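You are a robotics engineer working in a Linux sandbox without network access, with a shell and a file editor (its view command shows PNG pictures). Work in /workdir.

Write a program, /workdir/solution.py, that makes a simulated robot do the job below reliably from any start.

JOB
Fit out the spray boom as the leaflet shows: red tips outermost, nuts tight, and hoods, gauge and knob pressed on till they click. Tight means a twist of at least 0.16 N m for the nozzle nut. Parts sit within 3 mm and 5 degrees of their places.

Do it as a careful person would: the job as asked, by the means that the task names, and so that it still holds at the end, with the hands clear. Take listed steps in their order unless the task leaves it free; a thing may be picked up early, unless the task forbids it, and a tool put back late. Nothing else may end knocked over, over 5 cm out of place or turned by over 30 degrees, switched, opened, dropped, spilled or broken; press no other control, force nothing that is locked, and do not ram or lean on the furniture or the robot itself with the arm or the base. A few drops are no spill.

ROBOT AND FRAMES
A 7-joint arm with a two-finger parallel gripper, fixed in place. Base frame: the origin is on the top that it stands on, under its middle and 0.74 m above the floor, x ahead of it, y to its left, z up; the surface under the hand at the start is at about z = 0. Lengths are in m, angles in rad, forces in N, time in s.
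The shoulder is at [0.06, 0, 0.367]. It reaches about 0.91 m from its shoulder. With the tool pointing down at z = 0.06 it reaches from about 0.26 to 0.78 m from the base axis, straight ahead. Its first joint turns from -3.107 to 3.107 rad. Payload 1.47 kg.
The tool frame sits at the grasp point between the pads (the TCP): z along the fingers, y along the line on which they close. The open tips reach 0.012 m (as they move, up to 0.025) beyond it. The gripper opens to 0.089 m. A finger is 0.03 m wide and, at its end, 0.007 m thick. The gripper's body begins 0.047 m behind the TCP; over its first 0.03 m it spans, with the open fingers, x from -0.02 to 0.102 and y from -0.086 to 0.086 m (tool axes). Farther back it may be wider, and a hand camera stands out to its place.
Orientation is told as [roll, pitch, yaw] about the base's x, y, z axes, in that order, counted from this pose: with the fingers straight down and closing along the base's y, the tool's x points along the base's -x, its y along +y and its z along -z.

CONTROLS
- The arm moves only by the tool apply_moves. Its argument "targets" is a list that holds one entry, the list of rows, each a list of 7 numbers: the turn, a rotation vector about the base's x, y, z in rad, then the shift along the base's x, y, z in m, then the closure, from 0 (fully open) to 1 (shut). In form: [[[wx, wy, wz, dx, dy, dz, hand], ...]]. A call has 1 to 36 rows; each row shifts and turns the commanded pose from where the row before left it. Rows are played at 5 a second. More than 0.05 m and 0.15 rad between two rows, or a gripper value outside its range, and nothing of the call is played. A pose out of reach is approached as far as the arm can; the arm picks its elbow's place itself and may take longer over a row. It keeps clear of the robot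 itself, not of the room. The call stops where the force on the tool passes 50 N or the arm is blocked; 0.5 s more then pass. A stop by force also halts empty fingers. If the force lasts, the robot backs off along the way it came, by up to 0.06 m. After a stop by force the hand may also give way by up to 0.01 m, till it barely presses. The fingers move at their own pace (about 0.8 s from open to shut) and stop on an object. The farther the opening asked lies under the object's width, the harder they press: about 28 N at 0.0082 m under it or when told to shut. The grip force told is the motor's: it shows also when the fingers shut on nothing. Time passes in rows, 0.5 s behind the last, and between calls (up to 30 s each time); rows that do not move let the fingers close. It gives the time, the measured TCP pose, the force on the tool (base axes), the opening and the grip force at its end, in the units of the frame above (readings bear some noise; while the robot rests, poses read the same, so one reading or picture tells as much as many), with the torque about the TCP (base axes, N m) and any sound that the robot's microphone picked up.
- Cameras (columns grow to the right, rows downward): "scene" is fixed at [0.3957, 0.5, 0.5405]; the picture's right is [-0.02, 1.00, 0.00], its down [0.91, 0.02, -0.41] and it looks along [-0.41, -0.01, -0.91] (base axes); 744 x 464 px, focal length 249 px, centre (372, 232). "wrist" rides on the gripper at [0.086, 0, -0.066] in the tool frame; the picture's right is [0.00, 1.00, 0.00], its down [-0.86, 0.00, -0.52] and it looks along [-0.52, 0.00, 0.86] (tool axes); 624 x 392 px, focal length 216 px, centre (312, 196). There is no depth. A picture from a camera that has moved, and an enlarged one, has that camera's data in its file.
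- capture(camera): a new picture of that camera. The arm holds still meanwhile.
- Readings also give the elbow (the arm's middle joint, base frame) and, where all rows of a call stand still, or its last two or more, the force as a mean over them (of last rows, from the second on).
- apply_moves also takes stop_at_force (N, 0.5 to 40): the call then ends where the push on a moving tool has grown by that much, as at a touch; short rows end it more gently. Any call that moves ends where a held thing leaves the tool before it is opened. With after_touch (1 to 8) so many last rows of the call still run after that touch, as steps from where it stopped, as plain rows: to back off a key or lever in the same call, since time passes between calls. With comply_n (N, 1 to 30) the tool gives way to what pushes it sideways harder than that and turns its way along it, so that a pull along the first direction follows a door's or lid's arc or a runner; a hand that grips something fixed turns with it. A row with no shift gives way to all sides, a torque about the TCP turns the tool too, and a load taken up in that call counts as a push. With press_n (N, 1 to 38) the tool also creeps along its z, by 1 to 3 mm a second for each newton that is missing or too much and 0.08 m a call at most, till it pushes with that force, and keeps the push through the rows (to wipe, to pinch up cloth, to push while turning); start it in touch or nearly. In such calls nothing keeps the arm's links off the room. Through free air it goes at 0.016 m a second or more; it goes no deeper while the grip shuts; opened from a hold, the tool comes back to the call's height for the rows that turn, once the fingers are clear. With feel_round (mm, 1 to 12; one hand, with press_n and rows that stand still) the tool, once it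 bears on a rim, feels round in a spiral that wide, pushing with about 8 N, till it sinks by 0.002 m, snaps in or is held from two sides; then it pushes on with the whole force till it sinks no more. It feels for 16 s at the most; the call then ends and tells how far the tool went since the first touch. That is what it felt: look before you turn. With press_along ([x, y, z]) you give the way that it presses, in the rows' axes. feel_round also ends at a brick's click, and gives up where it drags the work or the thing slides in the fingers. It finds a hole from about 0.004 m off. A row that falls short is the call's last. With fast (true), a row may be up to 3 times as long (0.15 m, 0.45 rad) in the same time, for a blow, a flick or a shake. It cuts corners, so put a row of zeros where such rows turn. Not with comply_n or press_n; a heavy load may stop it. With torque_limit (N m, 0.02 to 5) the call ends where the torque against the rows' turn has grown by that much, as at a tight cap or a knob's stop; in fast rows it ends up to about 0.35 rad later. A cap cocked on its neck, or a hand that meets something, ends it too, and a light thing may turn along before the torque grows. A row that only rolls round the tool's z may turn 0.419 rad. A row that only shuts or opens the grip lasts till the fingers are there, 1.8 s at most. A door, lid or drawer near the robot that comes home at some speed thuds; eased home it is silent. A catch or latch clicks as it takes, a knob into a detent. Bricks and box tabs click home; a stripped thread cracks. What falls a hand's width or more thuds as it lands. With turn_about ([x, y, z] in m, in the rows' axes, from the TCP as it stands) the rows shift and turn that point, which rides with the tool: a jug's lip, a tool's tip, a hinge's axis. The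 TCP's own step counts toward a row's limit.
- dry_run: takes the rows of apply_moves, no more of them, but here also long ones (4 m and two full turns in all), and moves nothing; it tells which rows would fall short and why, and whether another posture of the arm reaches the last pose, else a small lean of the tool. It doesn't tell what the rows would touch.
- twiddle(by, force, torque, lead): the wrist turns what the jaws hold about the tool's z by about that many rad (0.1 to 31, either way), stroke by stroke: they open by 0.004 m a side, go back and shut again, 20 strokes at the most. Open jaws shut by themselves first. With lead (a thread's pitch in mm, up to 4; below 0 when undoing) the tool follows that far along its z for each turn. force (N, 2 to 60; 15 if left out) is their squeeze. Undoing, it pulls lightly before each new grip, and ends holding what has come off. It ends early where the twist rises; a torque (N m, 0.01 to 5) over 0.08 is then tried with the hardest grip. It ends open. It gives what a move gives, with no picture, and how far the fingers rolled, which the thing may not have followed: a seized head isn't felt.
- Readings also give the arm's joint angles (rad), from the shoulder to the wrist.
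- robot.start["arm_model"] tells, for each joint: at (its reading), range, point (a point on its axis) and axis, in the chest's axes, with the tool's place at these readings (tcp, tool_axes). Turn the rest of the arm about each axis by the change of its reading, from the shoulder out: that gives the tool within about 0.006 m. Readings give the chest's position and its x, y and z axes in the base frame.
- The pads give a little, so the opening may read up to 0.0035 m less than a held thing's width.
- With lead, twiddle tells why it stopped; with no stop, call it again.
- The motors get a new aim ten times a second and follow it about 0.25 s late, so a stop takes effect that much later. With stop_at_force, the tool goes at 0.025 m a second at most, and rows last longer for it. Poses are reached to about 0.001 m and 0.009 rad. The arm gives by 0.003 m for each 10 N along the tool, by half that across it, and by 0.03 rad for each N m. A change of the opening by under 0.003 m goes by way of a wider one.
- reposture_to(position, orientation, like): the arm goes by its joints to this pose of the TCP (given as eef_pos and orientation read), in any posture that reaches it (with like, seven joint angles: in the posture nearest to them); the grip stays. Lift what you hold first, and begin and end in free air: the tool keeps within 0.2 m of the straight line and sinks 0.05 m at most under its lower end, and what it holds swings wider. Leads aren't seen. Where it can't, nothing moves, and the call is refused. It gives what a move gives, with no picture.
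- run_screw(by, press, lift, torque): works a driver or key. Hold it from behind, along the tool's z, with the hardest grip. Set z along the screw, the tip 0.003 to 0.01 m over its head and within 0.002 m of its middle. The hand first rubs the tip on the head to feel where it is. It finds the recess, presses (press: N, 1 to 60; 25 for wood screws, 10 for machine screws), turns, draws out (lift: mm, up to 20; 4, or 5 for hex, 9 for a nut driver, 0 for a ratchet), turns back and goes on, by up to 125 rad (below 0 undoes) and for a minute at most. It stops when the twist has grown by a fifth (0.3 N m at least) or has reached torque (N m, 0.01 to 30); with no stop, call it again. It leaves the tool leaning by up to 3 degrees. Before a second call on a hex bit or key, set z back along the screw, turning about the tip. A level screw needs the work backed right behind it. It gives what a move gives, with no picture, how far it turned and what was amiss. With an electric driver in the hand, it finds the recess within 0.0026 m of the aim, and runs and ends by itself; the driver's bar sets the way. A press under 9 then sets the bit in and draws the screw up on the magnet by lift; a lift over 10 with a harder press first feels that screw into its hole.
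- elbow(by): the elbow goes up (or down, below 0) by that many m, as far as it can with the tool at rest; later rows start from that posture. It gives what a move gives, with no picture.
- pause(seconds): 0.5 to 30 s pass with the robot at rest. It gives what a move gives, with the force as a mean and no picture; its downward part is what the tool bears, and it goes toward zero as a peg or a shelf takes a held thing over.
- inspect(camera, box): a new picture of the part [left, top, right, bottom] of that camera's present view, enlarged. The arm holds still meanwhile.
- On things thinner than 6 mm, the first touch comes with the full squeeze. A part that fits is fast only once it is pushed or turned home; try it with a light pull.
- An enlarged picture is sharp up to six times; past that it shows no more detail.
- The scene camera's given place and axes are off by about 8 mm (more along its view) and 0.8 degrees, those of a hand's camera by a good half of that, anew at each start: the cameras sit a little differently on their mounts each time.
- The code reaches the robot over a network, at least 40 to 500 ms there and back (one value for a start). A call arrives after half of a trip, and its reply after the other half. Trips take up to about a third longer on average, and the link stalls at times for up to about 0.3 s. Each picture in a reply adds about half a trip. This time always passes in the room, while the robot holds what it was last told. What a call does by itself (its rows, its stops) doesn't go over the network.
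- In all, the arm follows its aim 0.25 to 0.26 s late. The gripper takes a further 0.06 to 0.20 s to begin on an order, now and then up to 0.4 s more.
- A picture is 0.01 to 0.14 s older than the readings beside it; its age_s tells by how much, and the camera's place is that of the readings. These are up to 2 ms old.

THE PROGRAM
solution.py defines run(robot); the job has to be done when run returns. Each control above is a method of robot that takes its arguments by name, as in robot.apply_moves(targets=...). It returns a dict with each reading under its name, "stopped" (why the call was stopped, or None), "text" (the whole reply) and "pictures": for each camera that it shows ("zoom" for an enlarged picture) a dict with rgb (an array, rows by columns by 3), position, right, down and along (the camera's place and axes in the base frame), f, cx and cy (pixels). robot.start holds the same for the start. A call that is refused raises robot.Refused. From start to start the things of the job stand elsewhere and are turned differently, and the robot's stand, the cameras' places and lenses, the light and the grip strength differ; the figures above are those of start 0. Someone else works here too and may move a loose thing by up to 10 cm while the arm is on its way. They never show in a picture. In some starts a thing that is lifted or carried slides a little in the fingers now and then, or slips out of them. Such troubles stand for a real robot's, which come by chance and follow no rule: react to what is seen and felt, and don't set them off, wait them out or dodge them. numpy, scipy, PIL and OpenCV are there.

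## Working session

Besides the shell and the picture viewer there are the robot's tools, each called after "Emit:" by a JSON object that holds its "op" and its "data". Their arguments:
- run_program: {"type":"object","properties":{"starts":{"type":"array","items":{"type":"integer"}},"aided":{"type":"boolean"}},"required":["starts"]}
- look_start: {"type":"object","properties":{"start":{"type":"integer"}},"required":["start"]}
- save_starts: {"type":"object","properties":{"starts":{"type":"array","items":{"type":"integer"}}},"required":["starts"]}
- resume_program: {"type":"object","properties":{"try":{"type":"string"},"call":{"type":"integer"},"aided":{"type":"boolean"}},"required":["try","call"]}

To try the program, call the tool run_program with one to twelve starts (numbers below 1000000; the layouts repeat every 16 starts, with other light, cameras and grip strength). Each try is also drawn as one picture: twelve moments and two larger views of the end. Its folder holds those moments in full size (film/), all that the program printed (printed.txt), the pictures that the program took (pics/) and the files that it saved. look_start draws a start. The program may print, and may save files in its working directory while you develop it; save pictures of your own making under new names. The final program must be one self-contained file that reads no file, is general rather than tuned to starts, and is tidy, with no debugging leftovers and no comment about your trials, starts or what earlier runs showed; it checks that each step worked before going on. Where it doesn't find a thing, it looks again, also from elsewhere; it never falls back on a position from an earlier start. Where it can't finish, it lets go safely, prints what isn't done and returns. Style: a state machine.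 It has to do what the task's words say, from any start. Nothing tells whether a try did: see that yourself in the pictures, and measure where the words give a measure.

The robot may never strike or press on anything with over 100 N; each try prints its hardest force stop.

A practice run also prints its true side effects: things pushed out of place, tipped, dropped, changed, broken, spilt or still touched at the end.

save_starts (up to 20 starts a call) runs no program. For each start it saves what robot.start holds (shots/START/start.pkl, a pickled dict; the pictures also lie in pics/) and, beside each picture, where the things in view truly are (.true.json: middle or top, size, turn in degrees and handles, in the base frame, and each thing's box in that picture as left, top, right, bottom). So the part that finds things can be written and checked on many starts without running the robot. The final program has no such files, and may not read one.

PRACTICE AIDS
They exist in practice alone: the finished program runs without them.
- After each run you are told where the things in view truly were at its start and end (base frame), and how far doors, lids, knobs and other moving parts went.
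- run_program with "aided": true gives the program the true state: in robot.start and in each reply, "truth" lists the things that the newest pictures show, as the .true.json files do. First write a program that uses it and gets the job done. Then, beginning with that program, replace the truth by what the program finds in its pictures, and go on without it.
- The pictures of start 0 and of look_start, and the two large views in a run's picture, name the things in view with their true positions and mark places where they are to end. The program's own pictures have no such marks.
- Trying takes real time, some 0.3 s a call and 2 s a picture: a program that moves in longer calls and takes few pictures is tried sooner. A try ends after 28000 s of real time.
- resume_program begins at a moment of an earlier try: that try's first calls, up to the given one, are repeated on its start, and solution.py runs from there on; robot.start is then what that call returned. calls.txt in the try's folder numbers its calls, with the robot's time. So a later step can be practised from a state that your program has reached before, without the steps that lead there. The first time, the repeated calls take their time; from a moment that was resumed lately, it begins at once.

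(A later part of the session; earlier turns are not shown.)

```bash
cd /workdir; cat src/c_arm.py src/d_eye.py
```

```text
# ---------------------------------------------------------------- hand and arm

OPEN_GAP = 0.0888
PAD_HALF_WIDTH = 0.015
TRAVEL_HEIGHT = 0.18
HAND_BODY = boxes((-27, 27, -52, 52, -90, -47), (-38, 38, -55, 52, -180, -90), (-58, -30, -20, 20, -118, -76),
                  (72, 112, -20, 20, -97, -55), (38, 80, -8, 8, -125, -85))


class Unable(Exception):
    """A step cannot be done the way it was tried."""


class Slipped(Exception):
    """The held part has left the fingers."""


def finger_reach(gap):
    """How far the finger ends stand beyond the TCP; they swing on 55 mm links."""
    return np.sqrt(0.055 ** 2 - (gap / 2 - 0.009) ** 2) - 0.030


def finger_boxes(gap):
    """Both fingers in the tool frame: two ends, two middles, then the knuckles."""
    y, z = gap / 2 / MM, finger_reach(gap) / MM
    outline = [(15.5, 0, 7, 0, 15), (16, 0, 13, 15, 37), (20, 2, 23, 37, 50), (20, 2, 38, 50, 72), (7, 20, 47, 60, 90)]
    return boxes(*[(-x, x, side * (y + y0), side * (y + y1), z - z0, z - z1)
                   for x, y0, y1, z0, z1 in outline for side in (-1, 1)])


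class Kinematics:
    """Forward and inverse kinematics from the model that the robot reports."""

    def __init__(self, start):
        model = start["arm_model"]
        chest = np.array(start["chest position"])
        self.at = np.array(model["at"])
        self.low, self.high = np.array(model["range"]).T
        self.points = np.array(model["point"]) + chest
        self.axes = unit(np.array(model["axis"]))
        self.tcp = np.array(model["tcp"]) + chest
        self.tool = tool_axes(start["orientation"])

    def forward(self, q):
        """Tool positions, tool axes, joint points and joint axes for rows of joint angles."""
        turned, shift = np.tile(np.eye(3), (len(q), 1, 1)), np.zeros((len(q), 3))
        points, axes = [], []
        for j in range(7):
            points.append(turned @ self.points[j] + shift)
            axes.append(turned @ self.axes[j])
            turned = turned @ Rot.from_rotvec(np.outer(q[:, j] - self.at[j], self.axes[j])).as_matrix()
            shift = points[-1] - turned @ self.points[j]
        return turned @ self.tcp + shift, turned @ self.tool, np.stack(points, 1), np.stack(axes, 1)

    def solve(self, poses, seed=None):
        """Elbow-up joint angles for tool poses, and which of the poses they reach."""
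        p, R = np.array([pose.p for pose in poses]), np.array([pose.R for pose in poses])
        q = self.first_guess(p, R) if seed is None else np.tile(seed, (len(p), 1))
        for step in range(24):
            tcp, tool, points, axes = self.forward(q)
            miss = np.hstack([p - tcp, 0.3 * Rot.from_matrix(R @ tool.transpose(0, 2, 1)).as_rotvec()])
            Jt = np.concatenate([np.cross(axes, tcp[:, None] - points), 0.3 * axes], 2)
            J = Jt.transpose(0, 2, 1)
            pull = -q * [0, 0, 0.5, 0, 0.1, 0, 0] * (step < 16)
            rest = miss[..., None] - J @ pull[..., None]
            change = pull + (Jt @ np.linalg.solve(J @ Jt + 1e-4 * np.eye(6), rest))[..., 0]
            q += change / np.maximum(1, abs(change).max(1, keepdims=True) / 0.4)
        if seed is None:
            q[:, 6] = wrap(q[:, 6])
        margin = np.array([0.1, 0.1, 0.1, 0.05, 0.1, 0.1, 0.2])
        inside = ((q > self.low + margin) & (q < self.high - margin)).all(1) & (q[:, 3] > 0.62)
        return q, inside & (np.linalg.norm(miss, axis=1) < 0.001)

    def first_guess(self, p, R):
        wrist = p - 0.247 * R[:, :, 2] - self.points[0]
        out = np.hypot(wrist[:, 0], wrist[:, 1])
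        q = np.zeros((len(p), 7))
        q[:, 0] = np.arctan2(wrist[:, 1], wrist[:, 0])
        q[:, 1] = np.interp(out, [0.15, 0.35, 0.75], [0.0, 0.1, 1.2])
        q[:, 3] = np.interp(out, [0.15, 0.35, 0.75], [2.9, 2.6, 1.0])
        q[:, 5] = np.pi - q[:, 1] - q[:, 3]
        q[:, 6] = wrap(q[:, 0] - np.arctan2(R[:, 1, 0] + R[:, 0, 1], R[:, 0, 0] - R[:, 1, 1]))
        return q

    def links(self, q):
        """Points along the middle of the hand, of wrist and forearm, and of shoulder and upper arm."""
        tcp, tool, points, axes = (value[0] for value in self.forward(q[None]))
        hand = Pose(tcp, tool).out([(0, 0, -0.02), (0, 0, -0.08), (0, 0, -0.14), (0.065, 0, -0.08)])
        forearm = np.vstack([tcp - np.outer([0.2, 0.25], tool[:, 2]),
                             points[4] - np.outer([0, 0.06, 0.12, 0.2, 0.3], axes[4])])
        upper_arm = np.vstack([points[1] - np.outer([0.06], UP), np.linspace(points[1], points[3], 6)])
        return hand, forearm, upper_arm


class Arm:
    """The robot's controls, with the commanded pose, the grip and the sounds kept track of."""

    def __init__(self, robot):
        self.robot = robot
        self.holding = None     # width of the thing in the fingers
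        self.sounds = ""
        self.note(robot.start)
        self.aim = self.pose
        self.asked_gap = self.gap

    def note(self, reply):
        self.reply = reply
        self.pose = Pose(np.array(reply["eef_pos"], float), tool_axes(reply["orientation"]))
        self.joints = np.array(reply["joint angles"], float)
        self.gap = reply["finger_gap"]
        self.sounds += str(reply.get("heard", ""))

    def check_hold(self):
        if self.holding and self.gap < max(self.holding - 0.0045, self.asked_gap + 0.001):
            self.holding = None
            self.aim = self.pose
            raise Slipped()

    def play(self, rows, **options):
        closure = float(np.clip(1 - self.asked_gap / OPEN_GAP, 0, 1))
        self.note(self.robot.apply_moves(targets=[[[*map(float, row), closure] for row in rows]], **options))

    def line(self, goal, step=0.015, touch=None):
        """Move straight to a pose. With touch (N), stop at such a push and tell whether there was one."""
        start, shift = self.aim, goal.p - self.aim.p
        spin = Rot.from_matrix(goal.R @ start.R.T).as_rotvec()
        count = int(np.clip(np.ceil(max(np.linalg.norm(shift) / step, np.linalg.norm(spin) / 0.1)), 1, 34))
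        rows = [np.r_[spin, shift] / count] * count
        if touch:
            self.play(rows, stop_at_force=touch)
        else:
            self.play(rows + [np.zeros(6)] * int(np.linalg.norm(shift) > 0.004))
        stopped = bool(self.reply["stopped"])
        self.aim = goal
        if stopped and touch:
            self.aim = Pose(start.p + shift * ((self.pose.p - start.p) @ shift) / (shift @ shift), goal.R)
        self.check_hold()
        if (stopped and not touch) or np.linalg.norm(self.pose.p - self.aim.p) > 0.012:
            self.aim = self.pose
            raise Unable(f"the arm did not get there ({self.reply['stopped']})")
        return stopped

    def settle(self, goal, within, tries=3):
        """Correct the small error with which a pose was reached."""
        for _ in range(tries):
            miss = goal.p - self.pose.p
            if np.linalg.norm(miss) < within:
                return
            self.line(self.aim.shifted(0.7 * miss))

    def grip(self, gap):
        self.asked_gap = float(np.clip(gap, 0, OPEN_GAP))
        self.play([np.zeros(6)] * 2)

    def let_go(self, gap):
        self.holding = None
        self.grip(gap)

    def swing(self, goal, joints):
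        """Go to a pose by the joints."""
        orientation = Rot.from_matrix(goal.R @ TOOL_DOWN).as_euler("xyz")
        try:
            self.note(self.robot.reposture_to(position=goal.p.tolist(), orientation=orientation.tolist(),
                                              like=joints.tolist()))
        except self.robot.Refused as refusal:
            raise Unable(f"no way to that pose ({refusal})")
        arrived = not self.reply["stopped"] and np.linalg.norm(self.pose.p - goal.p) < 0.008
        self.aim = goal if arrived else self.pose
        self.check_hold()
        if not arrived:
            raise Unable(f"the arm was stopped on its way ({self.reply['stopped']})")

    def can_follow(self, *goals):
        """Whether straight moves through these poses are in reach from here."""
        rows, last = [], self.aim
        for goal in goals:
            rows.append([*Rot.from_matrix(goal.R @ last.R.T).as_rotvec().tolist(), *(goal.p - last.p).tolist(),
                         float(1 - self.asked_gap / OPEN_GAP)])
            last = goal
        return "would fall short" not in self.robot.dry_run(targets=[rows])["text"]

    def screw(self, angle, torque, pitch):
        """Turn what is between the fingers; gives how far they rolled and whether the torque was reached."""
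        self.holding = None
        self.note(self.robot.twiddle(by=angle, torque=torque, lead=pitch))
        self.aim, self.asked_gap = self.pose, self.gap
        return float(self.reply["fingers rolled"]), "torque asked" in (self.reply["stopped"] or "")


# ---------------------------------------------------------------- pictures

class View:
    """A picture with its camera; the mount's error (shift and turn, in the camera's axes) is allowed for."""

    def __init__(self, picture, mount_error=np.zeros(6), tool=None, gap=OPEN_GAP):
        self.picture, self.tool, self.gap = picture, tool, gap
        self.rgb = np.asarray(picture["rgb"])
        self.f = picture["f"]
        self.centre = np.array([picture["cx"], picture["cy"]]) - 0.5
        self.size = np.array(self.rgb.shape[1::-1])
        axes = np.stack([picture["right"], picture["down"], picture["along"]], 1)
        self.told = Pose(np.array(picture["position"], float), Rot.from_matrix(axes).as_matrix())
        self.correct(mount_error)

    def correct(self, mount_error):
        self.camera = Pose(self.told.out(mount_error[:3]), self.told.R @ Rot.from_rotvec(mount_error[3:]).as_matrix())

    def pixels(self, points):
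        seen = self.camera.into(points)
        return seen[..., :2] / np.maximum(seen[..., 2:], 0.002) * self.f + self.centre

    def shows(self, points, border=2):
        pixels = self.pixels(points)
        return ((pixels >= border) & (pixels <= self.size - 1 - border)).all(-1)

    def rays(self, pixels):
        flat = (np.asarray(pixels) - self.centre) / self.f
        return unit(np.concatenate([flat, np.ones_like(flat[..., :1])], -1)) @ self.camera.R.T

    def at_height(self, pixels, height):
        rays = self.rays(pixels)
        return self.camera.p + rays * (height - self.camera.p[2]) / np.minimum(rays[..., 2:], -0.01)

    def behind_hand(self, points, margin):
        hand = np.concatenate([finger_boxes(self.gap), HAND_BODY[:1]])
        return boxes_hide(self.tool.into(self.camera.p), self.tool.into(points), hand, margin)

    def logs(self, blur):
        return np.log(cv2.GaussianBlur(self.rgb.astype(np.float32), (0, 0), blur) + 10)

    def sample(self, image, points, outside=0.0):
        """The image's values at a two-dimensional array of points."""
        return cv2.remap(image, self.pixels(points).astype(np.float32), None, cv2.INTER_LINEAR, borderValue=outside)


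class Eye:
    """The hand camera."""

    def __init__(self, robot, arm):
        self.robot, self.arm = robot, arm
        self.whole = robot.start["pictures"]["wrist"]
        told = View(self.whole).told
        self.mount = Pose(arm.pose.into(told.p), arm.pose.R.T @ told.R)
        self.mount_error = np.zeros(6)

    def tool_for(self, camera):
        axes = camera.R @ self.mount.R.T
        return Pose(camera.p - axes @ self.mount.p, axes)

    def view_of(self, picture):
        view = View(picture, self.mount_error, gap=self.arm.gap)
        view.tool = self.tool_for(view.told)
        return view

    def look(self):
        return self.view_of(self.robot.capture(camera="wrist")["pictures"]["wrist"])

    def look_at(self, point, radius):
        """An enlarged picture of what lies within the radius of a point."""
        seen = self.mount.into(self.arm.pose.into(point))
        half = np.array([self.whole["cx"], self.whole["cy"]])
        depth = max(seen[2], 0.03)
        share = np.clip(self.whole["f"] * radius * np.linalg.norm(seen) / depth ** 2 / half[1], 1 / 6, 1)
        if share > 0.8:
            return self.look()
        middle = np.clip(half + self.whole["f"] * seen[:2] / depth, share * half, (2 - share) * half)
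        box = np.round([*(middle - share * half), *(middle + share * half)]).astype(int).tolist()
        return self.view_of(self.robot.inspect(camera="wrist", box=box)["pictures"]["zoom"])


def table_grid(middle, half, pitch, height):
    ticks = np.arange(-round(half / pitch), round(half / pitch) + 1) * pitch
    x, y = np.meshgrid(middle[0] + ticks, middle[1] + ticks, indexing="ij")
    return np.stack([x, y, np.full_like(x, height)], -1)


def find_cradle(view, middle, half, yaws, pitch):
    """Match the wooden cradle and rack to a picture. Gives the boom's frame and how clear the match is."""
    logs = view.logs(0.8)
    wood = np.clip(logs[..., 0] - logs[..., 1], 0, 0.6)
    grid = table_grid(middle, half + 0.3, pitch, 0.015)
    plan = view.sample(wood, grid, outside=float(np.median(wood)))
    patch = table_grid((0, 0), 0.31, pitch, 0.0119)

    def mean(image, where):
        return cv2.filter2D(image, -1, (where / where.sum()).reshape(patch.shape[:2]).astype(np.float32))

    best, frame = -np.inf, None
    for yaw in yaws:
        points = Pose.on_table(0, 0, yaw).into(patch.reshape(-1, 3))
        plank, pipe = box_distance(points, PLANKS), box_distance(points, PIPE)
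        on, off = (plank < 0.001) & (pipe > 0.012), (plank > 0.004) & (plank < 0.04)
        spread = sum(mean(plan ** 2, where) - mean(plan, where) ** 2 for where in (on, off))
        match = (mean(plan, on) - mean(plan, off)) / np.sqrt(spread + 0.01)
        if match.max() > best:
            best, frame = match.max(), Pose.on_table(*grid.reshape(-1, 3)[match.argmax(), :2], yaw)
    return frame, best


def find_hole(view, expected, bore, search, pitch=0.0003):
    """The middle of a dark round hole in a level surface near the expected point, or None."""
    grid = table_grid(expected, bore / 2 + search, pitch, expected[2])
    if not view.shows(grid[::len(grid) - 1, ::len(grid) - 1]).all():
        return None
    red = view.sample(view.rgb[..., 0].astype(np.float32), grid)
    around = np.percentile(red, 70)
    dark = np.clip((0.75 * around - red) / (0.45 * around + 1), 0, 1)
    count, labels, stats, _ = cv2.connectedComponentsWithStats((dark > 0).astype(np.uint8))
    for n in range(1, count):
        left, top, width, height = stats[n, :4]
        weight = dark * (labels == n)
        diameter = 2 * pitch * np.sqrt(weight.sum() / np.pi)
        whole = min(left, top) > 0 and max(left + width, top + height) < len(grid)
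        if whole and abs(np.log(width / height)) < 0.22 and -0.0028 < diameter - bore < 0.0012:
            return np.tensordot(weight, grid, 2) / weight.sum()
    return None


def calibrate(views, boom, mount_error):
    """Fit the camera's mount and the rack's place to the rack's holes as several views show them.

    Gives the mount's error, the boom's frame and how many of the views agree with them.
    """
    x = np.r_[mount_error, boom.p[:2], np.arctan2(boom.R[1, 0], boom.R[0, 0])]
    for search, softness in ((0.012, 0.5), (0.005, 0.12)):
        sightings = []
        for view in views:
            view.correct(x[:6])
            holes = enumerate(zip(Pose.on_table(*x[6:]).out(RACK_HOLES), RACK_BORES))
            found = {n: find_hole(view, hole, bore, search) for n, (hole, bore) in holes
                     if unit(view.camera.p - hole)[2] > 0.55}
            found = {n: view.pixels(hole) for n, hole in found.items() if hole is not None}
            if found:
                sightings.append((view, list(found), np.array(list(found.values()))))

        def misses(x):
            holes = Pose.on_table(*x[6:]).out(RACK_HOLES)
            for view, _, _ in sightings:
                view.correct(x[:6])
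            return [(view.pixels(holes[numbers]) - pixels).ravel() for view, numbers, pixels in sightings]

        x = least_squares(lambda x: np.concatenate(misses(x) + [12 * x[:6]]), x,
                          loss="cauchy" if softness < 0.2 else "soft_l1", f_scale=softness, x_scale=MM).x
    agreeing = sum(len(miss) >= 6 and np.median(abs(miss)) < 0.25 for miss in misses(x))
    DEBUG("calibrate", (x * 1000).round(2), [(len(m) // 2, round(float(np.median(abs(m))), 2)) for m in misses(x)])
    for view in views:
        view.correct(x[:6])
    return x[:6], Pose.on_table(*x[6:]), agreeing
```

```bash
cd /workdir; cat src/e_find.py src/f_fit.py
```

```text
# ---------------------------------------------------------------- finding things by their colour

def table_colour(views, bench):
    """The table's colour, as logarithms; it serves as the white balance."""
    cells = bench.boom.out(table_grid((-0.1, 0.2), 0.3, 0.015, 0))
    return np.median(np.concatenate([view.sample(view.logs(2), cells)[view.shows(cells)] for view in views]), 0)


def colour_mask(view, colour, table):
    """Which pixels have one of the parts' colours."""
    logs = view.logs(0.7) - table.astype(np.float32)
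    redder, yellower = logs[..., 0] - logs[..., 1], logs[..., 1] - logs[..., 2]
    if colour == "white":
        blue = view.rgb[..., 2]
        around = cv2.medianBlur(np.maximum(blue, int(0.85 * np.percentile(blue, 60))), 91)
        return (logs[..., 2] + table[2] - np.log(around + 10.0) > 0.17) & (redder + yellower < -0.1)
    return {"red": (redder - 0.5 * np.maximum(yellower, 0) > 0.33) & (logs[..., 0] > -1.3),
            "blue": (redder + yellower < -0.65) & (yellower < -0.3),
            "green": (0.5 * yellower - redder > 0.2) & (redder < -0.1) & (yellower > -0.08),
            "yellow": yellower - 2 * abs(redder - 0.07) > 0.25}[colour]


def find_leaflet(views, bench):
    """The leaflet's frame, from the white sheet's lower edge and the lower part of its sides."""
    along, up = np.linspace(-0.2, 0.2, 21), np.linspace(0.01, 0.13, 10)
    edge = np.array([(0, y, 0) for y in along] + [(0, side * 0.21, z) for z in up for side in (-1, 1)])
    inward = np.array([(0, 0, 1)] * len(along) + [(0, -side, 0) for _ in up for side in (-1, 1)])
    lean = turn([0, 1, 0], LEAFLET_LEAN)
    whites = [view.logs(1) @ np.float32([-1, 0, 2]) for view in views]
    best = np.array([0.2, 0.0, 0.0])
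    for steps, counts, width in (([0.007, 0.012, 0.04], [12, 22, 8], 0.012), ([0.002, 0.003, 0.01], [5, 5, 5], 0.004)):
        ticks = [middle + step * np.arange(-count, count + 1) for middle, step, count in zip(best, steps, counts)]
        guesses = np.stack(np.meshgrid(*ticks), -1).reshape(-1, 3)
        axes = Rot.from_rotvec(guesses[:, 2:] * UP).as_matrix() @ lean
        inside, outside = (bench.boom.out((edge + side * inward) @ axes.transpose(0, 2, 1) + guesses[:, None] * [1, 1, 0])
                           for side in (width, -width))
        steps_seen, seen = 0, 0.5
        for view, white in zip(views, whites):
            shown = view.shows(inside) & view.shows(outside)
            steps_seen += shown * np.clip((view.sample(white, inside) - view.sample(white, outside)) / 0.2, -1, 1)
            seen += shown
        scores = (steps_seen / seen).mean(1)
        best = guesses[scores.argmax()]
    DEBUG("leaflet", best, scores.max())
    return Pose(bench.boom.out([*best[:2], 0]), bench.boom.R @ turn(UP, best[2])) if scores.max() > 0.3 else None


def silhouette(view, part):
    """The pixels that a part covers."""
    mask = np.zeros(view.rgb.shape[:2], np.uint8)
    for section in view.pixels(part.skin()).clip(-2000, 2000).reshape(len(part.kind.sections), -1, 2):
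        cv2.fillConvexPoly(mask, cv2.convexHull((16 * section).astype(np.int32)), 1, shift=4)
    return mask > 0


def find_parts(view, bench, table):
    """The loose parts that a picture shows from above, roughly placed."""
    def on_open_table(mask):
        points = view.at_height(np.argwhere(mask)[:, ::-1], 0.002)
        hidden = view.behind_hand(points, 2 * MM) | bench.hides(view.camera.p, points, bench.loose(), 5 * MM, wood=False)
        mask[mask] = bench.on_table(points) & ~hidden
        return mask

    def stands_out(blob):
        around = on_open_table(cv2.dilate(blob, np.ones((15, 15))) > cv2.dilate(blob, np.ones((7, 7))))
        blue = view.rgb[..., 2]
        return around.any() and np.percentile(blue[blob > 0], 80) > 1.15 * np.percentile(blue[around], 93)

    found = []
    for colour in dict.fromkeys(kind.colour for kind in KINDS):
        mask = on_open_table(colour_mask(view, colour, table)).astype(np.uint8)
        mask = cv2.morphologyEx(mask, cv2.MORPH_CLOSE, np.ones((3, 3)))
        for contour in cv2.findContours(mask, cv2.RETR_EXTERNAL, cv2.CHAIN_APPROX_SIMPLE)[0]:
            if cv2.contourArea(contour) > 6:
                blob = cv2.drawContours(np.zeros_like(mask), [contour], 0, 1, cv2.FILLED)
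                if colour != "white" or stands_out(blob):
                    found += parts_in_blob(view, np.argwhere(blob)[:, ::-1], [k for k in KINDS if k.colour == colour])
    glints = [part for part in found for other in found if part.kind is STRAINER and other.kind is not STRAINER
              and np.linalg.norm(other.middle - part.middle) < other.kind.span + 2 * MM]
    return [part for part in found if part not in glints]


def parts_in_blob(view, pixels, kinds):
    """Tell from a patch of colour how many parts it is, and whether the small or the large kind."""
    ray = view.at_height(pixels.mean(0), 0.02) - view.camera.p
    area = len(pixels) * (ray @ view.camera.R[:, 2]) ** 3 / np.linalg.norm(ray) / view.f ** 2
    kind = kinds[-1] if area > 480 * MM ** 2 else kinds[0]
    height = kind.height * (0.95 if kind.colour == "white" else 0.55)

    def part_at(pixels):
        return Part(kind, view.at_height(pixels.mean(0), height) + (kind.height / 2 - height) * UP)

    share = len(pixels) / max(silhouette(view, part_at(pixels)).sum(), 1)
    cut_off = pixels.min() == 0 or (pixels == view.size - 1).any()
    if unit(ray)[2] > -0.62 or cut_off or not (0.1 if kind is STRAINER else 0.25) < share < 3.5:
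        return []
    longest = np.linalg.eigh(np.cov(pixels.T))[1][:, 1]
    return [part_at(piece) for piece in np.array_split(pixels[np.argsort(pixels @ longest)], max(1, int(share + 0.35)))]


# ---------------------------------------------------------------- measuring a part by its edges

def outline(part, eye):
    """Points on those edges of a part that face the eye, and the edges' directions there."""
    kind, foot, axis = part.kind, part.at(0), part.axis
    rise = (eye - foot) @ axis
    aside = eye - foot - rise * axis + 1e-9
    first = unit(aside)
    second = np.cross(axis, first)
    step = kind.span / 12
    points, directions = [], []
    for height, radius in kind.rims:
        angles = np.linspace(0, 2 * np.pi, max(24, int(2 * np.pi * radius / step)), endpoint=False)[:, None]
        points.append(foot + height * axis + radius * (np.cos(angles) * first + np.sin(angles) * second))
        directions.append(np.cos(angles) * second - np.sin(angles) * first)
    for z0, r0, z1, r1 in kind.sections:
        slope = (r1 - r0) / (z1 - z0)
        cosine = (r0 + slope * (rise - z0)) / np.linalg.norm(aside)
        for side in (-1, 1) if abs(cosine) < 0.9 else ():
            radial = cosine * first + side * np.sqrt(1 - cosine ** 2) * second
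            heights = np.arange(0.8 * step, z1 - z0 - step / 2, step)[:, None]
            points.append(foot + z0 * axis + r0 * radial + heights * (axis + slope * radial))
            directions.append(np.tile(unit(axis + slope * radial), (len(heights), 1)))
    points, directions = np.vstack(points), np.vstack(directions)
    surface = points - np.minimum(part.distance(points), 0)[:, None] * axis
    sight = surface[:, None] + unit(eye - points)[:, None] * np.geomspace(0.6 * MM, 2 * kind.span, 18)[:, None]
    clear = part.distance(sight.reshape(-1, 3)).reshape(len(points), -1).min(1) > -0.03 * MM
    return points[clear], directions[clear]


class Edges:
    """The edges in a close picture."""

    def __init__(self, view, bench, without):
        self.view, self.bench, self.without = view, bench, without
        image = np.log(cv2.GaussianBlur(view.rgb.astype(np.float32), (0, 0), 1.1) + 25)
        self.slopes = [cv2.Sobel(image, cv2.CV_32F, x, 1 - x, scale=1 / 8) for x in (1, 0)]
        x, y = self.slopes
        grain = np.stack([(x * x - y * y).sum(2), 2 * (x * y).sum(2)], 2) / ((x * x + y * y).sum(2) + 0.03 ** 2)[..., None]
        self.grain = cv2.GaussianBlur(grain, (0, 0), 3) - 0.7 * cv2.GaussianBlur(grain, (0, 0), 9)

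    def normals(self, points, directions):
        """The directions square to the edges, in space and in the picture."""
        along = unit(self.view.pixels(points + 0.1 * MM * directions) - self.view.pixels(points) + 1e-9)
        return unit(np.cross(directions, points - self.view.camera.p) + 1e-12), along[:, ::-1] * [1, -1]

    def sweep(self, part, shifts):
        """How well the part's outline lies on edges, for each of many shifts."""
        points, directions = outline(part, self.view.camera.p)
        x, y = self.normals(points, directions)[1].T
        moves = self.view.pixels(part.middle + shifts) - self.view.pixels(part.middle)
        places = self.view.pixels(points).astype(np.float32) + moves.astype(np.float32)[:, None]
        grain = cv2.remap(self.grain, places, None, cv2.INTER_LINEAR).reshape(len(shifts), -1)
        return grain @ np.stack([x * x - y * y, 2 * x * y], 1).astype(np.float32).ravel() / len(points)

    def match(self, part, reach):
        """For each point of the outline that shows: its normal, the way to the nearest edge, and that edge's worth."""
        view = self.view
        points, directions = outline(part, view.camera.p)
        lifted = points + 4 * MM * unit(view.camera.p - points)
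        shown = view.shows(points) & ~view.behind_hand(points, 0) & ~self.bench.hides(view.camera.p, lifted, self.without)
        if shown.mean() > 0.25:
            points, directions = points[shown], directions[shown]
        normals, flat = self.normals(points, directions)
        offsets = np.linspace(-2.5 * reach, 2.5 * reach, 41)
        x, y = (view.sample(slope, points[:, None] + offsets[:, None] * normals[:, None]) for slope in self.slopes)
        nx, ny = flat.T[:, :, None, None]
        strength = np.maximum(np.linalg.norm(x * nx + y * ny, axis=2) - 1.5 * np.linalg.norm(x * ny - y * nx, axis=2), 0)
        peak = (strength[:, 1:-1] >= strength[:, :-2]) & (strength[:, 1:-1] > strength[:, 2:])
        worth = (strength ** 2 / (strength ** 2 + 0.022 ** 2) * np.exp(-0.5 * (offsets / reach) ** 2))[:, 1:-1] * peak
        return points, normals, offsets[1 + worth.argmax(1)], worth.max(1)


def refine(edges, guess, freedom):
    """Move a guessed part onto the edges of the pictures. Gives the part and its score, from 0 to 1.

    The rows of freedom are the shifts and turns (m, rad) by which the guess may well be wrong.
    """
    part, amounts = guess, np.zeros(len(freedom))
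    for reach in guess.kind.roughness + guess.kind.span * np.array([0.08, 0.06, 0.04, 0.02, 0.01, 0, 0, 0]):
        points, normals, offsets, worth = map(np.concatenate, zip(*(e.match(part, reach) for e in edges)))
        slopes = np.hstack([normals, np.cross(points - part.middle, normals)]) @ freedom.T
        weighted = slopes.T * worth ** 2 / (1.5 * reach) ** 2
        amounts += np.linalg.solve(weighted @ slopes + np.eye(len(freedom)), weighted @ offsets - amounts)
        shift, spin = (amounts @ freedom).reshape(2, 3)
        part = Part(guess.kind, guess.middle + shift, Rot.from_rotvec(spin).apply(guess.axis))
    return part, worth.mean()


def freedom(sideways, upward, tilt):
    return np.diag([sideways * MM, sideways * MM, upward * MM, tilt, tilt, tilt])


def measure(edges, guesses, spread, leeway, keep=3):
    """Slide each guess over the table by up to the spread, refine the most likely ones, and give the best."""
    ranked = []
    for guess in guesses:
        shifts = table_grid((0, 0), spread, guess.kind.span / 18, 0).reshape(-1, 3)
        scores = sum(e.sweep(guess, shifts) for e in edges)
        ranked.append((scores.max(), Part(guess.kind, guess.middle + shifts[scores.argmax()], guess.axis)))
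    ranked.sort(key=lambda entry: -entry[0])
    return max((refine(edges, guess, leeway) for _, guess in ranked[:keep]), key=lambda fit: fit[1])


def resting_guesses(kind, place, floors, tilts):
    """The ways in which a part of this kind may lie at a place."""
    for floor in floors:
        for tilt in tilts:
            middle = np.array([*place[:2], floor + kind.resting_height(tilt)])
            for bearing in np.linspace(0, 2 * np.pi, max(1, round(28 * np.sin(tilt))), endpoint=False):
                yield Part(kind, middle, np.cos(tilt) * UP + np.sin(tilt) * level(bearing))
```

```bash
cd /workdir; cat src/g_move.py src/h_scout.py dev/dbg.py dev/e8.py dev/lib.py dev/mk.sh
```

```text
# ---------------------------------------------------------------- planning the arm's way

LINK_RADIUS = 0.05
BODY_SKIN = np.vstack([box_skin(box, 0.02) for box in HAND_BODY])


class Pilot:
    """Takes the hand from place to place, clear of what stands on the bench."""

    def __init__(self, arm, eye, bench, kinematics):
        self.arm, self.eye, self.bench, self.kinematics = arm, eye, bench, kinematics

    def room(self, points, without=()):
        """The least distance of these points from the table and the things on it."""
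        return min(self.bench.distance(points, without).min(), points[:, 2].min())

    def arm_room(self, joints, without=()):
        """The least distance of the arm from the bench, and of the hand from the upper arm."""
        hand, forearm, upper_arm = self.kinematics.links(joints)
        from_itself = np.linalg.norm(np.vstack([hand, forearm[:2]])[:, None] - upper_arm, axis=2).min() - 0.07
        return min(self.bench.distance(forearm, without, 0.1).min(), forearm[:, 2].min(), from_itself) - LINK_RADIUS

    def rooms_along(self, start, end, load):
        """The room round hand, load and arm at postures evenly spaced between two sets of joint angles."""
        hand = np.vstack([box_corners(box) for box in (*finger_boxes(self.arm.gap), *HAND_BODY)]
                         + ([load.skin()[::2]] if load else []))
        postures = np.linspace(start, end, 3 + int(abs(end - start) @ [14, 14, 8, 10, 5, 5, 2]))
        tcps, tools, _, _ = self.kinematics.forward(postures)
        return np.array([min(self.room(Pose(p, R).out(hand)), self.arm_room(q))
                         for p, R, q in zip(tcps, tools, postures)])

    def way_is_clear(self, start, end, load):
        rooms = self.rooms_along(start, end, load)
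        return rooms.min() > min(0.025, 0.8 * rooms[0], 0.8 * rooms[-1], rooms[0] - MM)

    def travel(self, goal, joints, load=None):
        """Go to a pose by the joints, by way of higher poses where the direct way is not clear."""
        here = self.arm.joints
        if self.way_is_clear(here, joints, load):
            return self.arm.swing(goal, joints)
        shoulder = self.kinematics.points[0]
        for height, out in ((0.24, 0.6), (0.26, 0.42), (0.38, 0.42)):
            vias = []
            for end in (self.arm.pose, goal):
                offset = (end.p - shoulder) * [1, 1, 0]
                place = shoulder * [1, 1, 0] + unit(offset) * np.clip(np.linalg.norm(offset), 0.3, out)
                vias.append(Pose(place + max(height, end.p[2]) * UP, end.R))
            (first, second), reached = self.kinematics.solve(vias)
            for route in ([0], [1], [0, 1]):
                postures = [here, *[(first, second)[n] for n in route], joints]
                if reached[route].all() and all(self.way_is_clear(a, b, load) for a, b in zip(postures, postures[1:])):
                    for n in route:
                        self.arm.swing(vias[n], (first, second)[n])
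                    return self.arm.swing(goal, joints)
        raise Unable("no clear way for the arm")

    def point_camera(self, place, target, roll=None):
        """Bring the camera to a place, looking at the target; roll is the last joint's preferred angle."""
        along = unit(target - place)
        axes = np.stack([*across(along), along], 1)
        poses = [self.eye.tool_for(Pose(place, axes @ turn(UP, spin) @ turn([1, 0, 0], nod)))
                 for spin in np.radians(np.arange(0, 360, 20)) for nod in (0, -0.3)]
        joints, reached = self.kinematics.solve(poses)
        costs = 0.5 * abs(joints[:, 4]) + (0.4 * abs(joints - self.arm.joints).max(1) + 0.5 * abs(joints[:, 6])
                                           if roll is None else 3 * abs(joints[:, 6] - roll))
        hand = np.vstack([BODY_SKIN] + [box_corners(box) for box in finger_boxes(self.arm.gap)])
        usable = (n for n in np.argsort(costs)
                  if reached[n] and min(self.room(poses[n].out(hand)), self.arm_room(joints[n])) > 0.025)
        for n in islice(usable, 2):
            try:
                self.travel(poses[n], joints[n])
                self.arm.line(poses[n])
                return True
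            except Unable as trouble:
                DEBUG("point_camera", trouble, self.arm.joints, joints[n])
                continue
        return False

    def watch(self, part, distance, slants, unlike=()):
        """Bring the camera to where it sees a part well, from another side than the given places."""
        skin = part.skin()[::3] + 2 * MM * UP
        camera = self.arm.pose.out(self.eye.mount.p)
        options = []
        for rank, slant in enumerate(slants):
            for bearing in np.radians(np.arange(0, 360, 30 if slant else 360)):
                way = np.cos(slant) * UP + np.sin(slant) * level(bearing)
                place = part.middle + distance * way
                hidden = self.bench.hides(place, skin, [part]).mean()
                if hidden < 0.55 and all(angle_between(way, unit(other - part.middle)) > 0.5 for other in unlike):
                    options.append((rank + 8 * hidden + np.linalg.norm(place - camera), place))
        return any(self.point_camera(place, part.middle) for _, place in sorted(options, key=lambda option: option[0]))


# ---------------------------------------------------------------- looking round

GOOD_FIT = 0.5
FAIR_FIT = 0.38


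class Scout:
    """Moves the camera about and keeps the knowledge of the bench up to date."""

    def __init__(self, eye, pilot, bench):
        self.eye, self.pilot, self.bench = eye, pilot, bench
        self.views = []
        self.table = None

    def look_from(self, place, target, roll=None):
        """A list with the picture from a place given in the boom's frame; empty if it is out of reach."""
        boom = self.bench.boom
        return [self.eye.look()] if self.pilot.point_camera(boom.out(place), boom.out(target), roll) else []

    def overviews(self, scene):
        yield View(scene)
        for bearing in (0, 0.9, -0.9, 1.8, -1.8):
            if self.pilot.point_camera(0.42 * level(bearing) + 0.46 * UP, 0.36 * level(bearing)):
                yield self.eye.look()

    def find_boom(self, scene):
        """Guess the cradle's place from an overview, and confirm it from straight above."""
        for overview in self.overviews(scene):
            guess, _ = find_cradle(overview, (0.1, 0), 0.6, np.radians(np.arange(0, 360, 5)), 0.008)
            self.bench.place_boom(guess)
            for view in self.look_from([-0.02, 0.04, 0.4], [-0.02, 0.04, 0]):
                frame, clearness = find_cradle(view, guess.p, 0.07, guess.yaw + np.radians(np.arange(-6, 7)), 0.003)
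                DEBUG("cradle", frame.p, frame.yaw, clearness)
                if clearness > 0.6:
                    self.bench.place_boom(frame)
                    self.views = [view]
                    return True
            self.bench.boom, self.bench.parts = None, []
        return False

    def calibrate(self):
        """Fit the camera's mount to all views so far; gives the number of views that agree."""
        self.eye.mount_error, frame, agreeing = calibrate(self.views, self.bench.boom, self.eye.mount_error)
        self.bench.place_boom(frame)
        return agreeing

    def plainly_shown(self, view, points, without=()):
        """Which points a picture shows steeply from above, with nothing in front of them."""
        return (view.shows(points, 20) & (unit(view.camera.p - points)[:, 2] > 0.75) & ~view.behind_hand(points, 8 * MM)
                & ~self.bench.hides(view.camera.p, points, without))

    def take_stock(self, view):
        """Bring the list of loose parts up to date with a picture."""
        unmatched = self.bench.loose()
        for seen in find_parts(view, self.bench, self.table):
            sight = unit(seen.middle - view.camera.p)
            misses = {known: np.linalg.norm(np.cross(known.middle - seen.middle, sight))
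                      for known in self.bench.loose() if known.kind.colour == seen.kind.colour}
            known = min(misses, key=misses.get, default=None)
            if known is None or misses[known] > max(known.kind.span, seen.kind.span) + 5 * MM:
                self.bench.parts.append(seen)
                continue
            unmatched = [part for part in unmatched if part is not known]
            plain = self.plainly_shown(view, seen.skin() + 2 * MM * UP, [known]).mean() > 0.9
            if (plain or seen.kind.span > known.kind.span) and (not known.measured or misses[known] > 0.6 * known.kind.span):
                known.become(seen, measured=False)
        for part in unmatched:
            if self.plainly_shown(view, part.skin() + 2 * MM * UP, [part]).all() and not part.measured:
                self.bench.parts.remove(part)

    def search(self, near, enough, height=0.33, seen_already=()):
        """Look over the table, outward from a place, till enough(distance of the nearest unseen spot) holds."""
        bench = self.bench
        cells = bench.boom.out(table_grid((0, 0), 0.68, 0.02, 0.02).reshape(-1, 3))
        cells = cells[bench.on_table(cells) & (bench.distance(cells, bench.loose()) > 0.006)
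                      & (np.linalg.norm(cells, axis=1) < 0.9)]
        for view in seen_already:
            self.take_stock(view)
            cells = cells[~self.plainly_shown(view, cells, bench.loose())]
        while len(cells) and not enough(np.linalg.norm(cells - near, axis=1).min()):
            first = cells[np.linalg.norm(cells - near, axis=1).argmin()]
            around = cells[np.linalg.norm(cells - first, axis=1) < 0.45 * height]
            target = around[np.linalg.norm(around - around.mean(0), axis=1).argmin()]
            if self.pilot.watch(Part(RED_TIP, target), height, (0, 0.35, 0.6)):
                view = self.eye.look()
                self.take_stock(view)
                self.views.append(view)
                cells = cells[~self.plainly_shown(view, cells, bench.loose())]
            cells = cells[np.linalg.norm(cells - target, axis=1) > 0.05]
            DEBUG("search", bench.boom.into(target), len(cells), [len(bench.loose(k)) for k in KINDS])

    def edges_of(self, part, margin=0.015):
        return Edges(self.eye.look_at(part.middle, part.kind.span + margin), self.bench, [part])
import time as _time, pickle as _pickle, os as _os
np.set_printoptions(suppress=True, linewidth=200, precision=4)
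_OFFLINE=_os.path.exists('/workdir/dev') and _os.getcwd()=='/workdir'
_STATE={'t':0,'calls':0}
def DEBUG(*a):
    a=[round(float(x),4) if isinstance(x,(float,np.floating)) else x for x in a]
    if _OFFLINE: print('  #',*a)
    else:
        with open('log.txt','a') as f: print(f"[{_STATE['calls']} {_STATE['t']:.0f}]",*a,file=f)
def DEBUG_KEEP(*a):
    if not _OFFLINE:
        with open('keep.pkl','ab') as f: _pickle.dump((_STATE['calls'],*[_plain(x) for x in a]),f)
def _plain(x):
    if isinstance(x,Part): return dict(kind=[n for n,v in globals().items() if v is x.kind][0],middle=x.middle,axis=x.axis,seat=x.seat)
    if isinstance(x,Pose): return dict(p=x.p,R=x.R)
    if isinstance(x,Bench): return dict(boom=_plain(x.boom),leaflet=_plain(x.leaflet),parts=_plain(x.parts))
    if isinstance(x,Edges): return dict(call=x.view.picture.get('call'),gap=x.view.gap)
    if isinstance(x,(list,tuple)): return [_plain(y) for y in x]
    return x
class DEBUG_ROBOT:
    def __init__(s,r): s.r=r; s.start=r.start; s.Refused=r.Refused
    def __getattr__(s,n):
        def f(**k):
            _STATE['calls']+=1
            r=getattr(s.r,n)(**k); _STATE['t']=r.get('t',_STATE['t'])
            for p in (r.get('pictures') or {}).values(): p['call']=_STATE['pics']=_STATE.get('pics',0)+1
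            if r.get('pictures'): _STATE['truth']=r.get('truth')
            if r.get('heard') or (r.get('stopped') and 'stop_at_force' not in k): DEBUG('  >',n,r.get('stopped'),r.get('heard'))
            return r
        return f
def DEBUG_TRUTH(part):
    t=_STATE.get('truth') or []
    if isinstance(t,dict): t=t.get('things',[])
    t=[x for x in t if 'centre' in x and getattr(part.kind,'name','?').split()[-1] in x['name']]
    if not t: return ''
    x=min(t,key=lambda x:np.linalg.norm(part.middle-x['centre']))
    return f"err {((part.middle-x['centre'])*1000).round(1)} tilt {np.degrees(part.tilt):.0f}/{x['tilt']}"
def run(robot):
    robot=DEBUG_ROBOT(robot)
    arm=Arm(robot); eye=Eye(robot,arm); bench=Bench(); kin=Kinematics(robot.start); pilot=Pilot(arm,eye,bench,kin); scout=Scout(eye,pilot,bench)
    arm.line(arm.pose.shifted(max(0,.34-arm.pose.p[2])*UP))
    assert scout.find_boom(robot.start['pictures']['scene'])
    for e,t,roll in (([-.115,.1,.24],[-.115,.1,0],2.4),([-.03,.16,.24],[-.115,.08,0],.8),([-.115,.05,.24],[-.115,.12,0],-.8),([-.1,.14,.24],[-.115,.06,0],-2.4)):
        scout.views+=scout.look_from(e,t,roll)
    scout.calibrate(); scout.table=table_colour(scout.views,bench)
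    lv=scout.look_from([.06,.15,.36],[.1,.15,0])+scout.look_from([.06,-.1,.36],[.1,-.15,0])
    bench.leaflet=find_leaflet(lv,bench); scout.views+=lv
    scout.search(bench.boom.out([-.1,0,0]),lambda d:d>.25 and all(len(bench.loose(k))>=k.count for k in KINDS),seen_already=list(scout.views))
    scout.calibrate(); DEBUG_KEEP('map',bench,eye.mount_error,scout.table)
    for part in list(bench.parts):
        es=[]
        for sl in ((0,.3,.55),(.6,.8,.4),(.9,.6)):
            if pilot.watch(part,.21,sl,[e.view.camera.p for e in es]): es.append(scout.edges_of(part))
        DEBUG('study',getattr(part.kind,'name',part.seat),part.middle,len(es)); DEBUG_KEEP('study',part,es)
    print(arm.reply['t'],_time.process_time())
import sys,glob,json,pickle,os,time
sys.path.insert(0,'/workdir/dev')
from pio import load,save
_src=sorted(glob.glob('/workdir/src/*.py'))
for _f in [_src[0],'/workdir/dev/dbg.py']+_src[1:]:
    exec(compile(open(_f).read(),_f,'exec'),globals())
def start(n): return pickle.load(open(f'/workdir/shots/{n}/start.pkl','rb'))
def yaw_of(f): return np.arctan2(f.R[1,0],f.R[0,0])
NAMES={'gauze strainer':STRAINER,'red spray tip':RED_TIP,'blue spray tip':BLUE_TIP,'nozzle nut':NUT,'drift hood':HOOD,'pressure gauge':GAUGE}
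def truth(n):
    out=[]
    for d in os.listdir('/workdir/shots'):
        if int(d)%16!=n%16: continue
        for f in glob.glob(f'/workdir/shots/{d}/pics/*.true.json'):
            for t in json.load(open(f))['things']:
                k=NAMES.get(t['name'],KNOB if 'knob' in t['name'] else None)
                if k and not any(p.kind is k and np.linalg.norm(p.middle-t['centre'])<.004 for p in out):
                    p=Part(k,np.array(t['centre'])); p.t=t; out.append(p)
    return out
class Fake:
    def __init__(s,n): s.start=start(n)
_e=Eye(Fake(0),Arm(Fake(0)))
def view(f,me,gap=OPEN_GAP):
    _e.mount_error=me; v=_e.view_of(load(f)); v.gap=gap; return v
def survey(d):
    c=np.load(d+'/cal.npy'); return [view(f,c[:6]) for f in sorted(glob.glob(d+'/pics/*wrist.png'))],Pose.on_table(*c[6:]),c[:6]
SURVEYS={int(x[:-8].split('start')[1]):x[:-8] for x in sorted(glob.glob('/workdir/runs/01[01]_*/cal.npy'))}
def draw(v,parts,size=300,text='',zoom=1.35):
    p=parts[0]; c=v.pixels(p.middle); h=zoom*p.kind.span*v.f/v.camera.into(p.middle)[2]; k=size/2/h
    im=cv2.warpAffine(v.rgb,np.array([[k,0,size/2-k*c[0]],[0,k,size/2-k*c[1]]]),(size,size),flags=cv2.INTER_CUBIC)
    im=(255*(im/255.)**.75).astype('u1')
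    for p,col in zip(parts,[(255,0,255),(0,255,255)]):
        for u in (v.pixels(outline(p,v.camera.p)[0])-c)*k+size/2: cv2.circle(im,tuple((u*16).round().astype(int).tolist()),10,col,-1,cv2.LINE_AA,4)
    cv2.putText(im,text,(2,13),0,.45,(0,0,0),3); cv2.putText(im,text,(2,13),0,.45,(255,255,0)); return im
def sheet(tiles,cols=6,f='v/a.png'):
    tiles=tiles+[tiles[0]*0]*(-len(tiles)%cols); save(f,np.vstack([np.hstack(tiles[i:i+cols]) for i in range(0,len(tiles),cols)]))
def unplain(x):
    if isinstance(x,list): return [unplain(y) for y in x]
    if isinstance(x,dict):
        if 'kind' in x: return Part(globals()[x['kind']],x['middle'],x['axis'],x['seat'])
        if 'R' in x: return Pose(x['p'],x['R'])
        if 'boom' in x:
            b=Bench(); b.boom,b.leaflet,b.parts=unplain(x['boom']),unplain(x['leaflet']),unplain(x['parts']); return b
    return x
def keep(d):
    out=[]
    with open(d+'/keep.pkl','rb') as f:
        while True:
            try: out.append(unplain(list(pickle.load(f))))
            except EOFError: return out
def pics(d): return [None]+sorted([f for f in glob.glob(d+'/pics/*.png') if '/000_' not in f],key=lambda f:int(os.path.basename(f).split('_')[0]))
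def kname(k): return [n for n,v in globals().items() if v is k][0]
#!/bin/bash
# usage: mk.sh [extra.py]  -> debug build
cd /workdir; cat src/a_head.py dev/dbg.py src/[b-z]_*.py $1 > solution.py; python -m py_compile solution.py
```

View /workdir/start0/pics/000_scene.png

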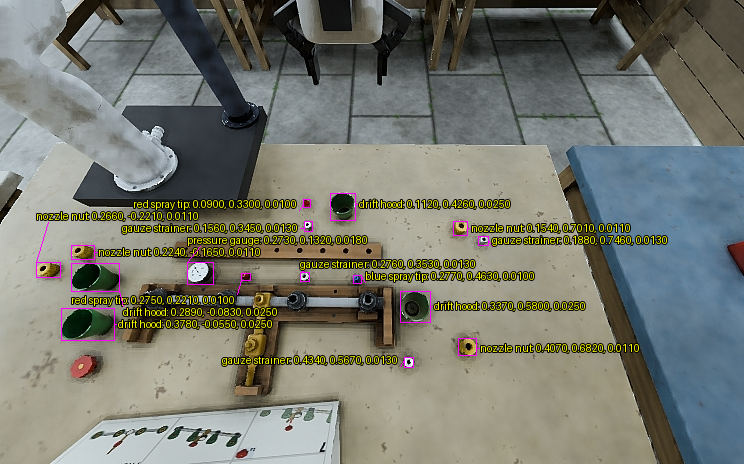

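```bash
cd /workdir; cat dev/e5.py; cat dev/base.py; ls runs; cat shots/0/pics/*scene.true.json | head -c 2500
```

```text
def run(robot):
    a=Arm(robot); c=Cam(robot); k=Kinematics(robot.start)
    N=np.array([.3307,.3498])
    def do(name,xy,w,zf,yaw,seat,zs,yaw2=-1.5708):
        R=rpy(0,0,yaw); z=zf+reach(w); print('=====',name)
        jump(a,k,[*xy,.15],R,False); a.go([*xy,z+.02],hand=1-(w+.014)/.0888,step=.02); a.go([*xy,z],step=.01)
        r=a.go(a.p,hand=1-(w-.006)/.0888); print(short(r))
        r=a.go([*xy,.16],step=.02); print(short(r)); tru(robot,name,a.p)
        R=rpy(0,0,yaw2); jump(a,k,[*seat,.16],R,False); return z+zs
    def rel(name,w):
        r=a.go(a.p,hand=1-(w+.012)/.0888); print(short(r)); a.go(a.p+[0,0,.025],step=.01); tru(robot,name,a.p)
    def push(name,ztop,F):
        a.go([*a.p[:2],ztop+.0244+.008],hand=1,step=.003); a.go(a.p)
        r=a.go(a.p-[0,0,.016],step=.002,stop_at_force=F); print('push',short(r)); a.sync()
        a.go(a.p+[0,0,.01]); a.go(a.p,hand=.5); tru(robot,name,a.p)
    z=do('strainer',[.156,.345],.0166,.018,-1.57,N,.047)
    a.go([*N,z+.024],step=.02); trim(a); tru(robot,'strainer',a.p)
    r=a.go([*a.p[:2],z-.003],step=.002,stop_at_force=4); print(z,short(r)); a.sync(); rel('strainer',.0166); push('strainer',.072,8); a.go([*N,.16])
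    z=do('blue',[.277,.463],.0118,.009,0,N,.0665)
    a.go([*N,z+.010],step=.02); trim(a); tru(robot,'blue',a.p)
    r=a.go([*a.p[:2],z-.004],step=.002,stop_at_force=4); print(z,short(r)); a.sync(); rel('blue',.0118); push('blue',.0865,8); a.go([*N,.16])
    z=do('nut',[.154,.701],.028,.006,-1.0,N,.057)
    a.go([*N,z+.034],step=.02); trim(a); tru(robot,'nut',a.p)
    r=a.go([*a.p[:2],z-.004],step=.002,stop_at_force=4); print(z,short(r)); a.sync(); tru(robot,'nut',a.p)
    for i in range(3):
        r=a.last=robot.twiddle(by=20,force=15,torque=0.2,lead=2); print(short(r)); a.sync(); tru(robot,'nut',a.p)
        if 'twist' in r['text']: break
    a.go(a.p,hand=.5); a.go([*N,.16])
    z=do('hood',[.112,.426],.056,.034,-1.0,N,.041)
    a.go([*N,z+.05],step=.02); trim(a); tru(robot,'hood',a.p)
    r=a.go([*a.p[:2],z-.01],step=.003,stop_at_force=25); print(z,short(r)); a.sync(); rel('hood',.056); a.go([*N,.16])
    T=np.array([.3305,.2797])
    z=do('gauge',[.273,.132],.0414,.020,0,T,.0465)
    a.go([*T,z+.015],step=.02); trim(a); tru(robot,'gauge',a.p)
    r=a.go([*a.p[:2],z-.01],step=.002,stop_at_force=25); print(z,short(r)); a.sync(); rel('gauge',.0414); a.go([*T,.16])
    T=np.array([.4103,.2795])
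    z=do('knob',[.451,-.045],.036,.010,-1.57,T,.055)
    a.go([*T,z+.015],step=.02); trim(a); tru(robot,'knob',a.p)
    r=a.go([*a.p[:2],z-.01],step=.002,stop_at_force=25); print(z,short(r)); a.sync(); rel('knob',.038); a.go([*T,.16])
import numpy as np, pickle, json
from scipy.spatial.transform import Rotation as Rot
R0=np.diag([-1.,1.,-1.])
def rpy(r,p,y): return Rot.from_euler('xyz',[r,p,y]).as_matrix()@R0
class Arm:
    def __init__(s,robot):
        s.r=robot; s.last=robot.start; s.hand=0.0; s.sync(); s.n=0
    def sync(s):
        s.p=np.array(s.last['eef_pos'],float); s.R=rpy(*s.last['orientation'])
    def rows(s,p,R=None,hand=None,step=0.045,turn=0.14):
        R=s.R if R is None else R
        if hand is not None: s.hand=hand
        d=np.array(p,float)-s.p; w=Rot.from_matrix(R@s.R.T).as_rotvec()
        n=int(max(1,np.ceil(np.linalg.norm(d)/step),np.ceil(np.linalg.norm(w)/turn)))
        s.p=np.array(p,float); s.R=R
        return [[*(w/n),*(d/n),s.hand]]*n
    def play(s,rows,**k):
        for i in range(0,len(rows),36):
            s.last=s.r.apply_moves(targets=[[[float(v) for v in r] for r in rows[i:i+36]]],**k)
            if s.last['stopped']: s.sync(); break
        return s.last
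    def go(s,p,R=None,hand=None,step=0.045,**k):
        return s.play(s.rows(p,R,hand,step),**k)
    def save(s,name,rep):
        pickle.dump({k:v for k,v in rep.items()},open(name+'.pkl','wb'))
def brief(r):
    return ' | '.join(l for l in r['text'].split('\n') if not l.startswith(('chest','elbow','pictures')))
class Cam:
    def __init__(s,robot):
        st=robot.start; w=st['pictures']['wrist']; R=rpy(*st['orientation'])
        s.t=R.T@(w['position']-np.array(st['eef_pos'])); s.M=R.T@np.stack([w['right'],w['down'],w['along']],1); s.f=w['f']; s.c=np.array([w['cx'],w['cy']]); s.r=robot
    def zoom(s,a,P,z=6):
        R=rpy(*a.last['orientation']); q=(R@s.M).T@(np.array(P)-np.array(a.last['eef_pos'])-R@s.t)
        u=s.c+s.f*q[:2]/q[2]; h=s.c/z; u=np.clip(u,h,2*s.c-h)
        return s.r.inspect(camera='wrist',box=[int(round(v)) for v in (*(u-h),*(u+h))])
004_start0
005_start0
006_start0
007_start0
007_start6
008_start0
009_start0
010_start4
010_start9
011_start16
011_start17
011_start18
011_start19
011_start21
011_start22
011_start23
011_start24
011_start26
011_start27
011_start30
011_start31
013_start0
013_start19
013_start36
013_start37
013_start38
013_start41
013_start43
013_start46
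{"time_s": 0.0, "things": [{"name": "gauze strainer", "centre": [0.434, 0.567, 0.013], "size": [0.017, 0.017, 0.025], "yaw": -162.0, "tilt": 0, "foot_top_z": [0.0, 0.025], "box": [404, 357, 413, 367]}, {"name": "red spray tip", "centre": [0.09, 0.33, 0.01], "size": [0.016, 0.016, 0.02], "yaw": 85.0, "tilt": 0, "foot_top_z": [0.0, 0.02], "box": [303, 199, 310, 207]}, {"name": "gauze strainer", "centre": [0.188, 0.746, 0.013], "size": [0.017, 0.017, 0.025], "yaw": 49.0, "tilt": 0, "foot_top_z": [0.0, 0.025], "box": [478, 236, 488, 245]}, {"name": "blue spray tip", "centre": [0.277, 0.463, 0.01], "size": [0.016, 0.016, 0.02], "yaw": 63.0, "tilt": 0, "foot_top_z": [0.0, 0.02], "box": [353, 275, 361, 283]}, {"name": "gauze strainer", "centre": [0.276, 0.353, 0.013], "size": [0.017, 0.017, 0.025], "yaw": -41.0, "tilt": 0, "foot_top_z": [0.0, 0.025], "box": [300, 272, 309, 281]}, {"name": "gauze strainer", "centre": [0.156, 0.345, 0.013], "size": [0.017, 0.017, 0.025], "yaw": -23.0, "tilt": 0, "foot_top_z": [0.0, 0.025], "box": [304, 221, 312, 231]}, {"name": "red spray tip", "centre": [0.275, 0.221, 0.01], "size": [0.016, 0.016, 0.02], "yaw": 106.0, "tilt": 0, "foot_top_z": [0.0, 0.02], "box": [241, 273, 250, 280]}, {"name": "nozzle nut", "centre": [0.407, 0.682, 0.011], "size": [0.028, 0.028, 0.021], "yaw": -34.0, "tilt": 0, "foot_top_z": [0.0, 0.021], "box": [458, 338, 476, 355]}, {"name": "drift hood", "centre": [0.337, 0.58, 0.025], "size": [0.056, 0.056, 0.05], "yaw": 124.0, "tilt": 0, "foot_top_z": [0.0, 0.05], "box": [400, 291, 430, 322]}, {"name": "nozzle nut", "centre": [0.154, 0.701, 0.011], "size": [0.028, 0.028, 0.021], "yaw": -168.0, "tilt": 0, "foot_top_z": [0.0, 0.021], "box": [453, 221, 467, 235]}, {"name": "drift hood", "centre": [0.112, 0.426, 0.025], "size":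 [0.056, 0.056, 0.05], "yaw": 133.0, "tilt": 0, "foot_top_z": [0.0, 0.05], "box": [330, 193, 355, 220]}, {"name": "nozzle nut", "centre": [0.266, -0.221, 0.011], "size": [0.028, 0.028, 0.021], "yaw": 39.0, "tilt": 0, "foot_top_z": [0.0, 0.021], "box": [36, 262, 60, 277]}, {"name": "drift hood", "centre": [0.378, -0.055, 0.025], "size": [0.056, 0.056, 0.05], "yaw": -90.0, "tilt": 0, "foot_top_z": [0.0, 0.05], "box": [61, 308, 114, 340]}, {"name": "nozzle nut", "centre": [0.224, -0.165, 0.011], "size": [0.028, 0.028, 0.021], "yaw": -175.0, "tilt": 0, "foot_top_z": [0.0, 0.021], "box": [71, 245, 94, 259]}, {"name": "drift hood", "centre": [0.289, -0.083, 0.025], "size": [0.056, 0.056, 0.05], "
```

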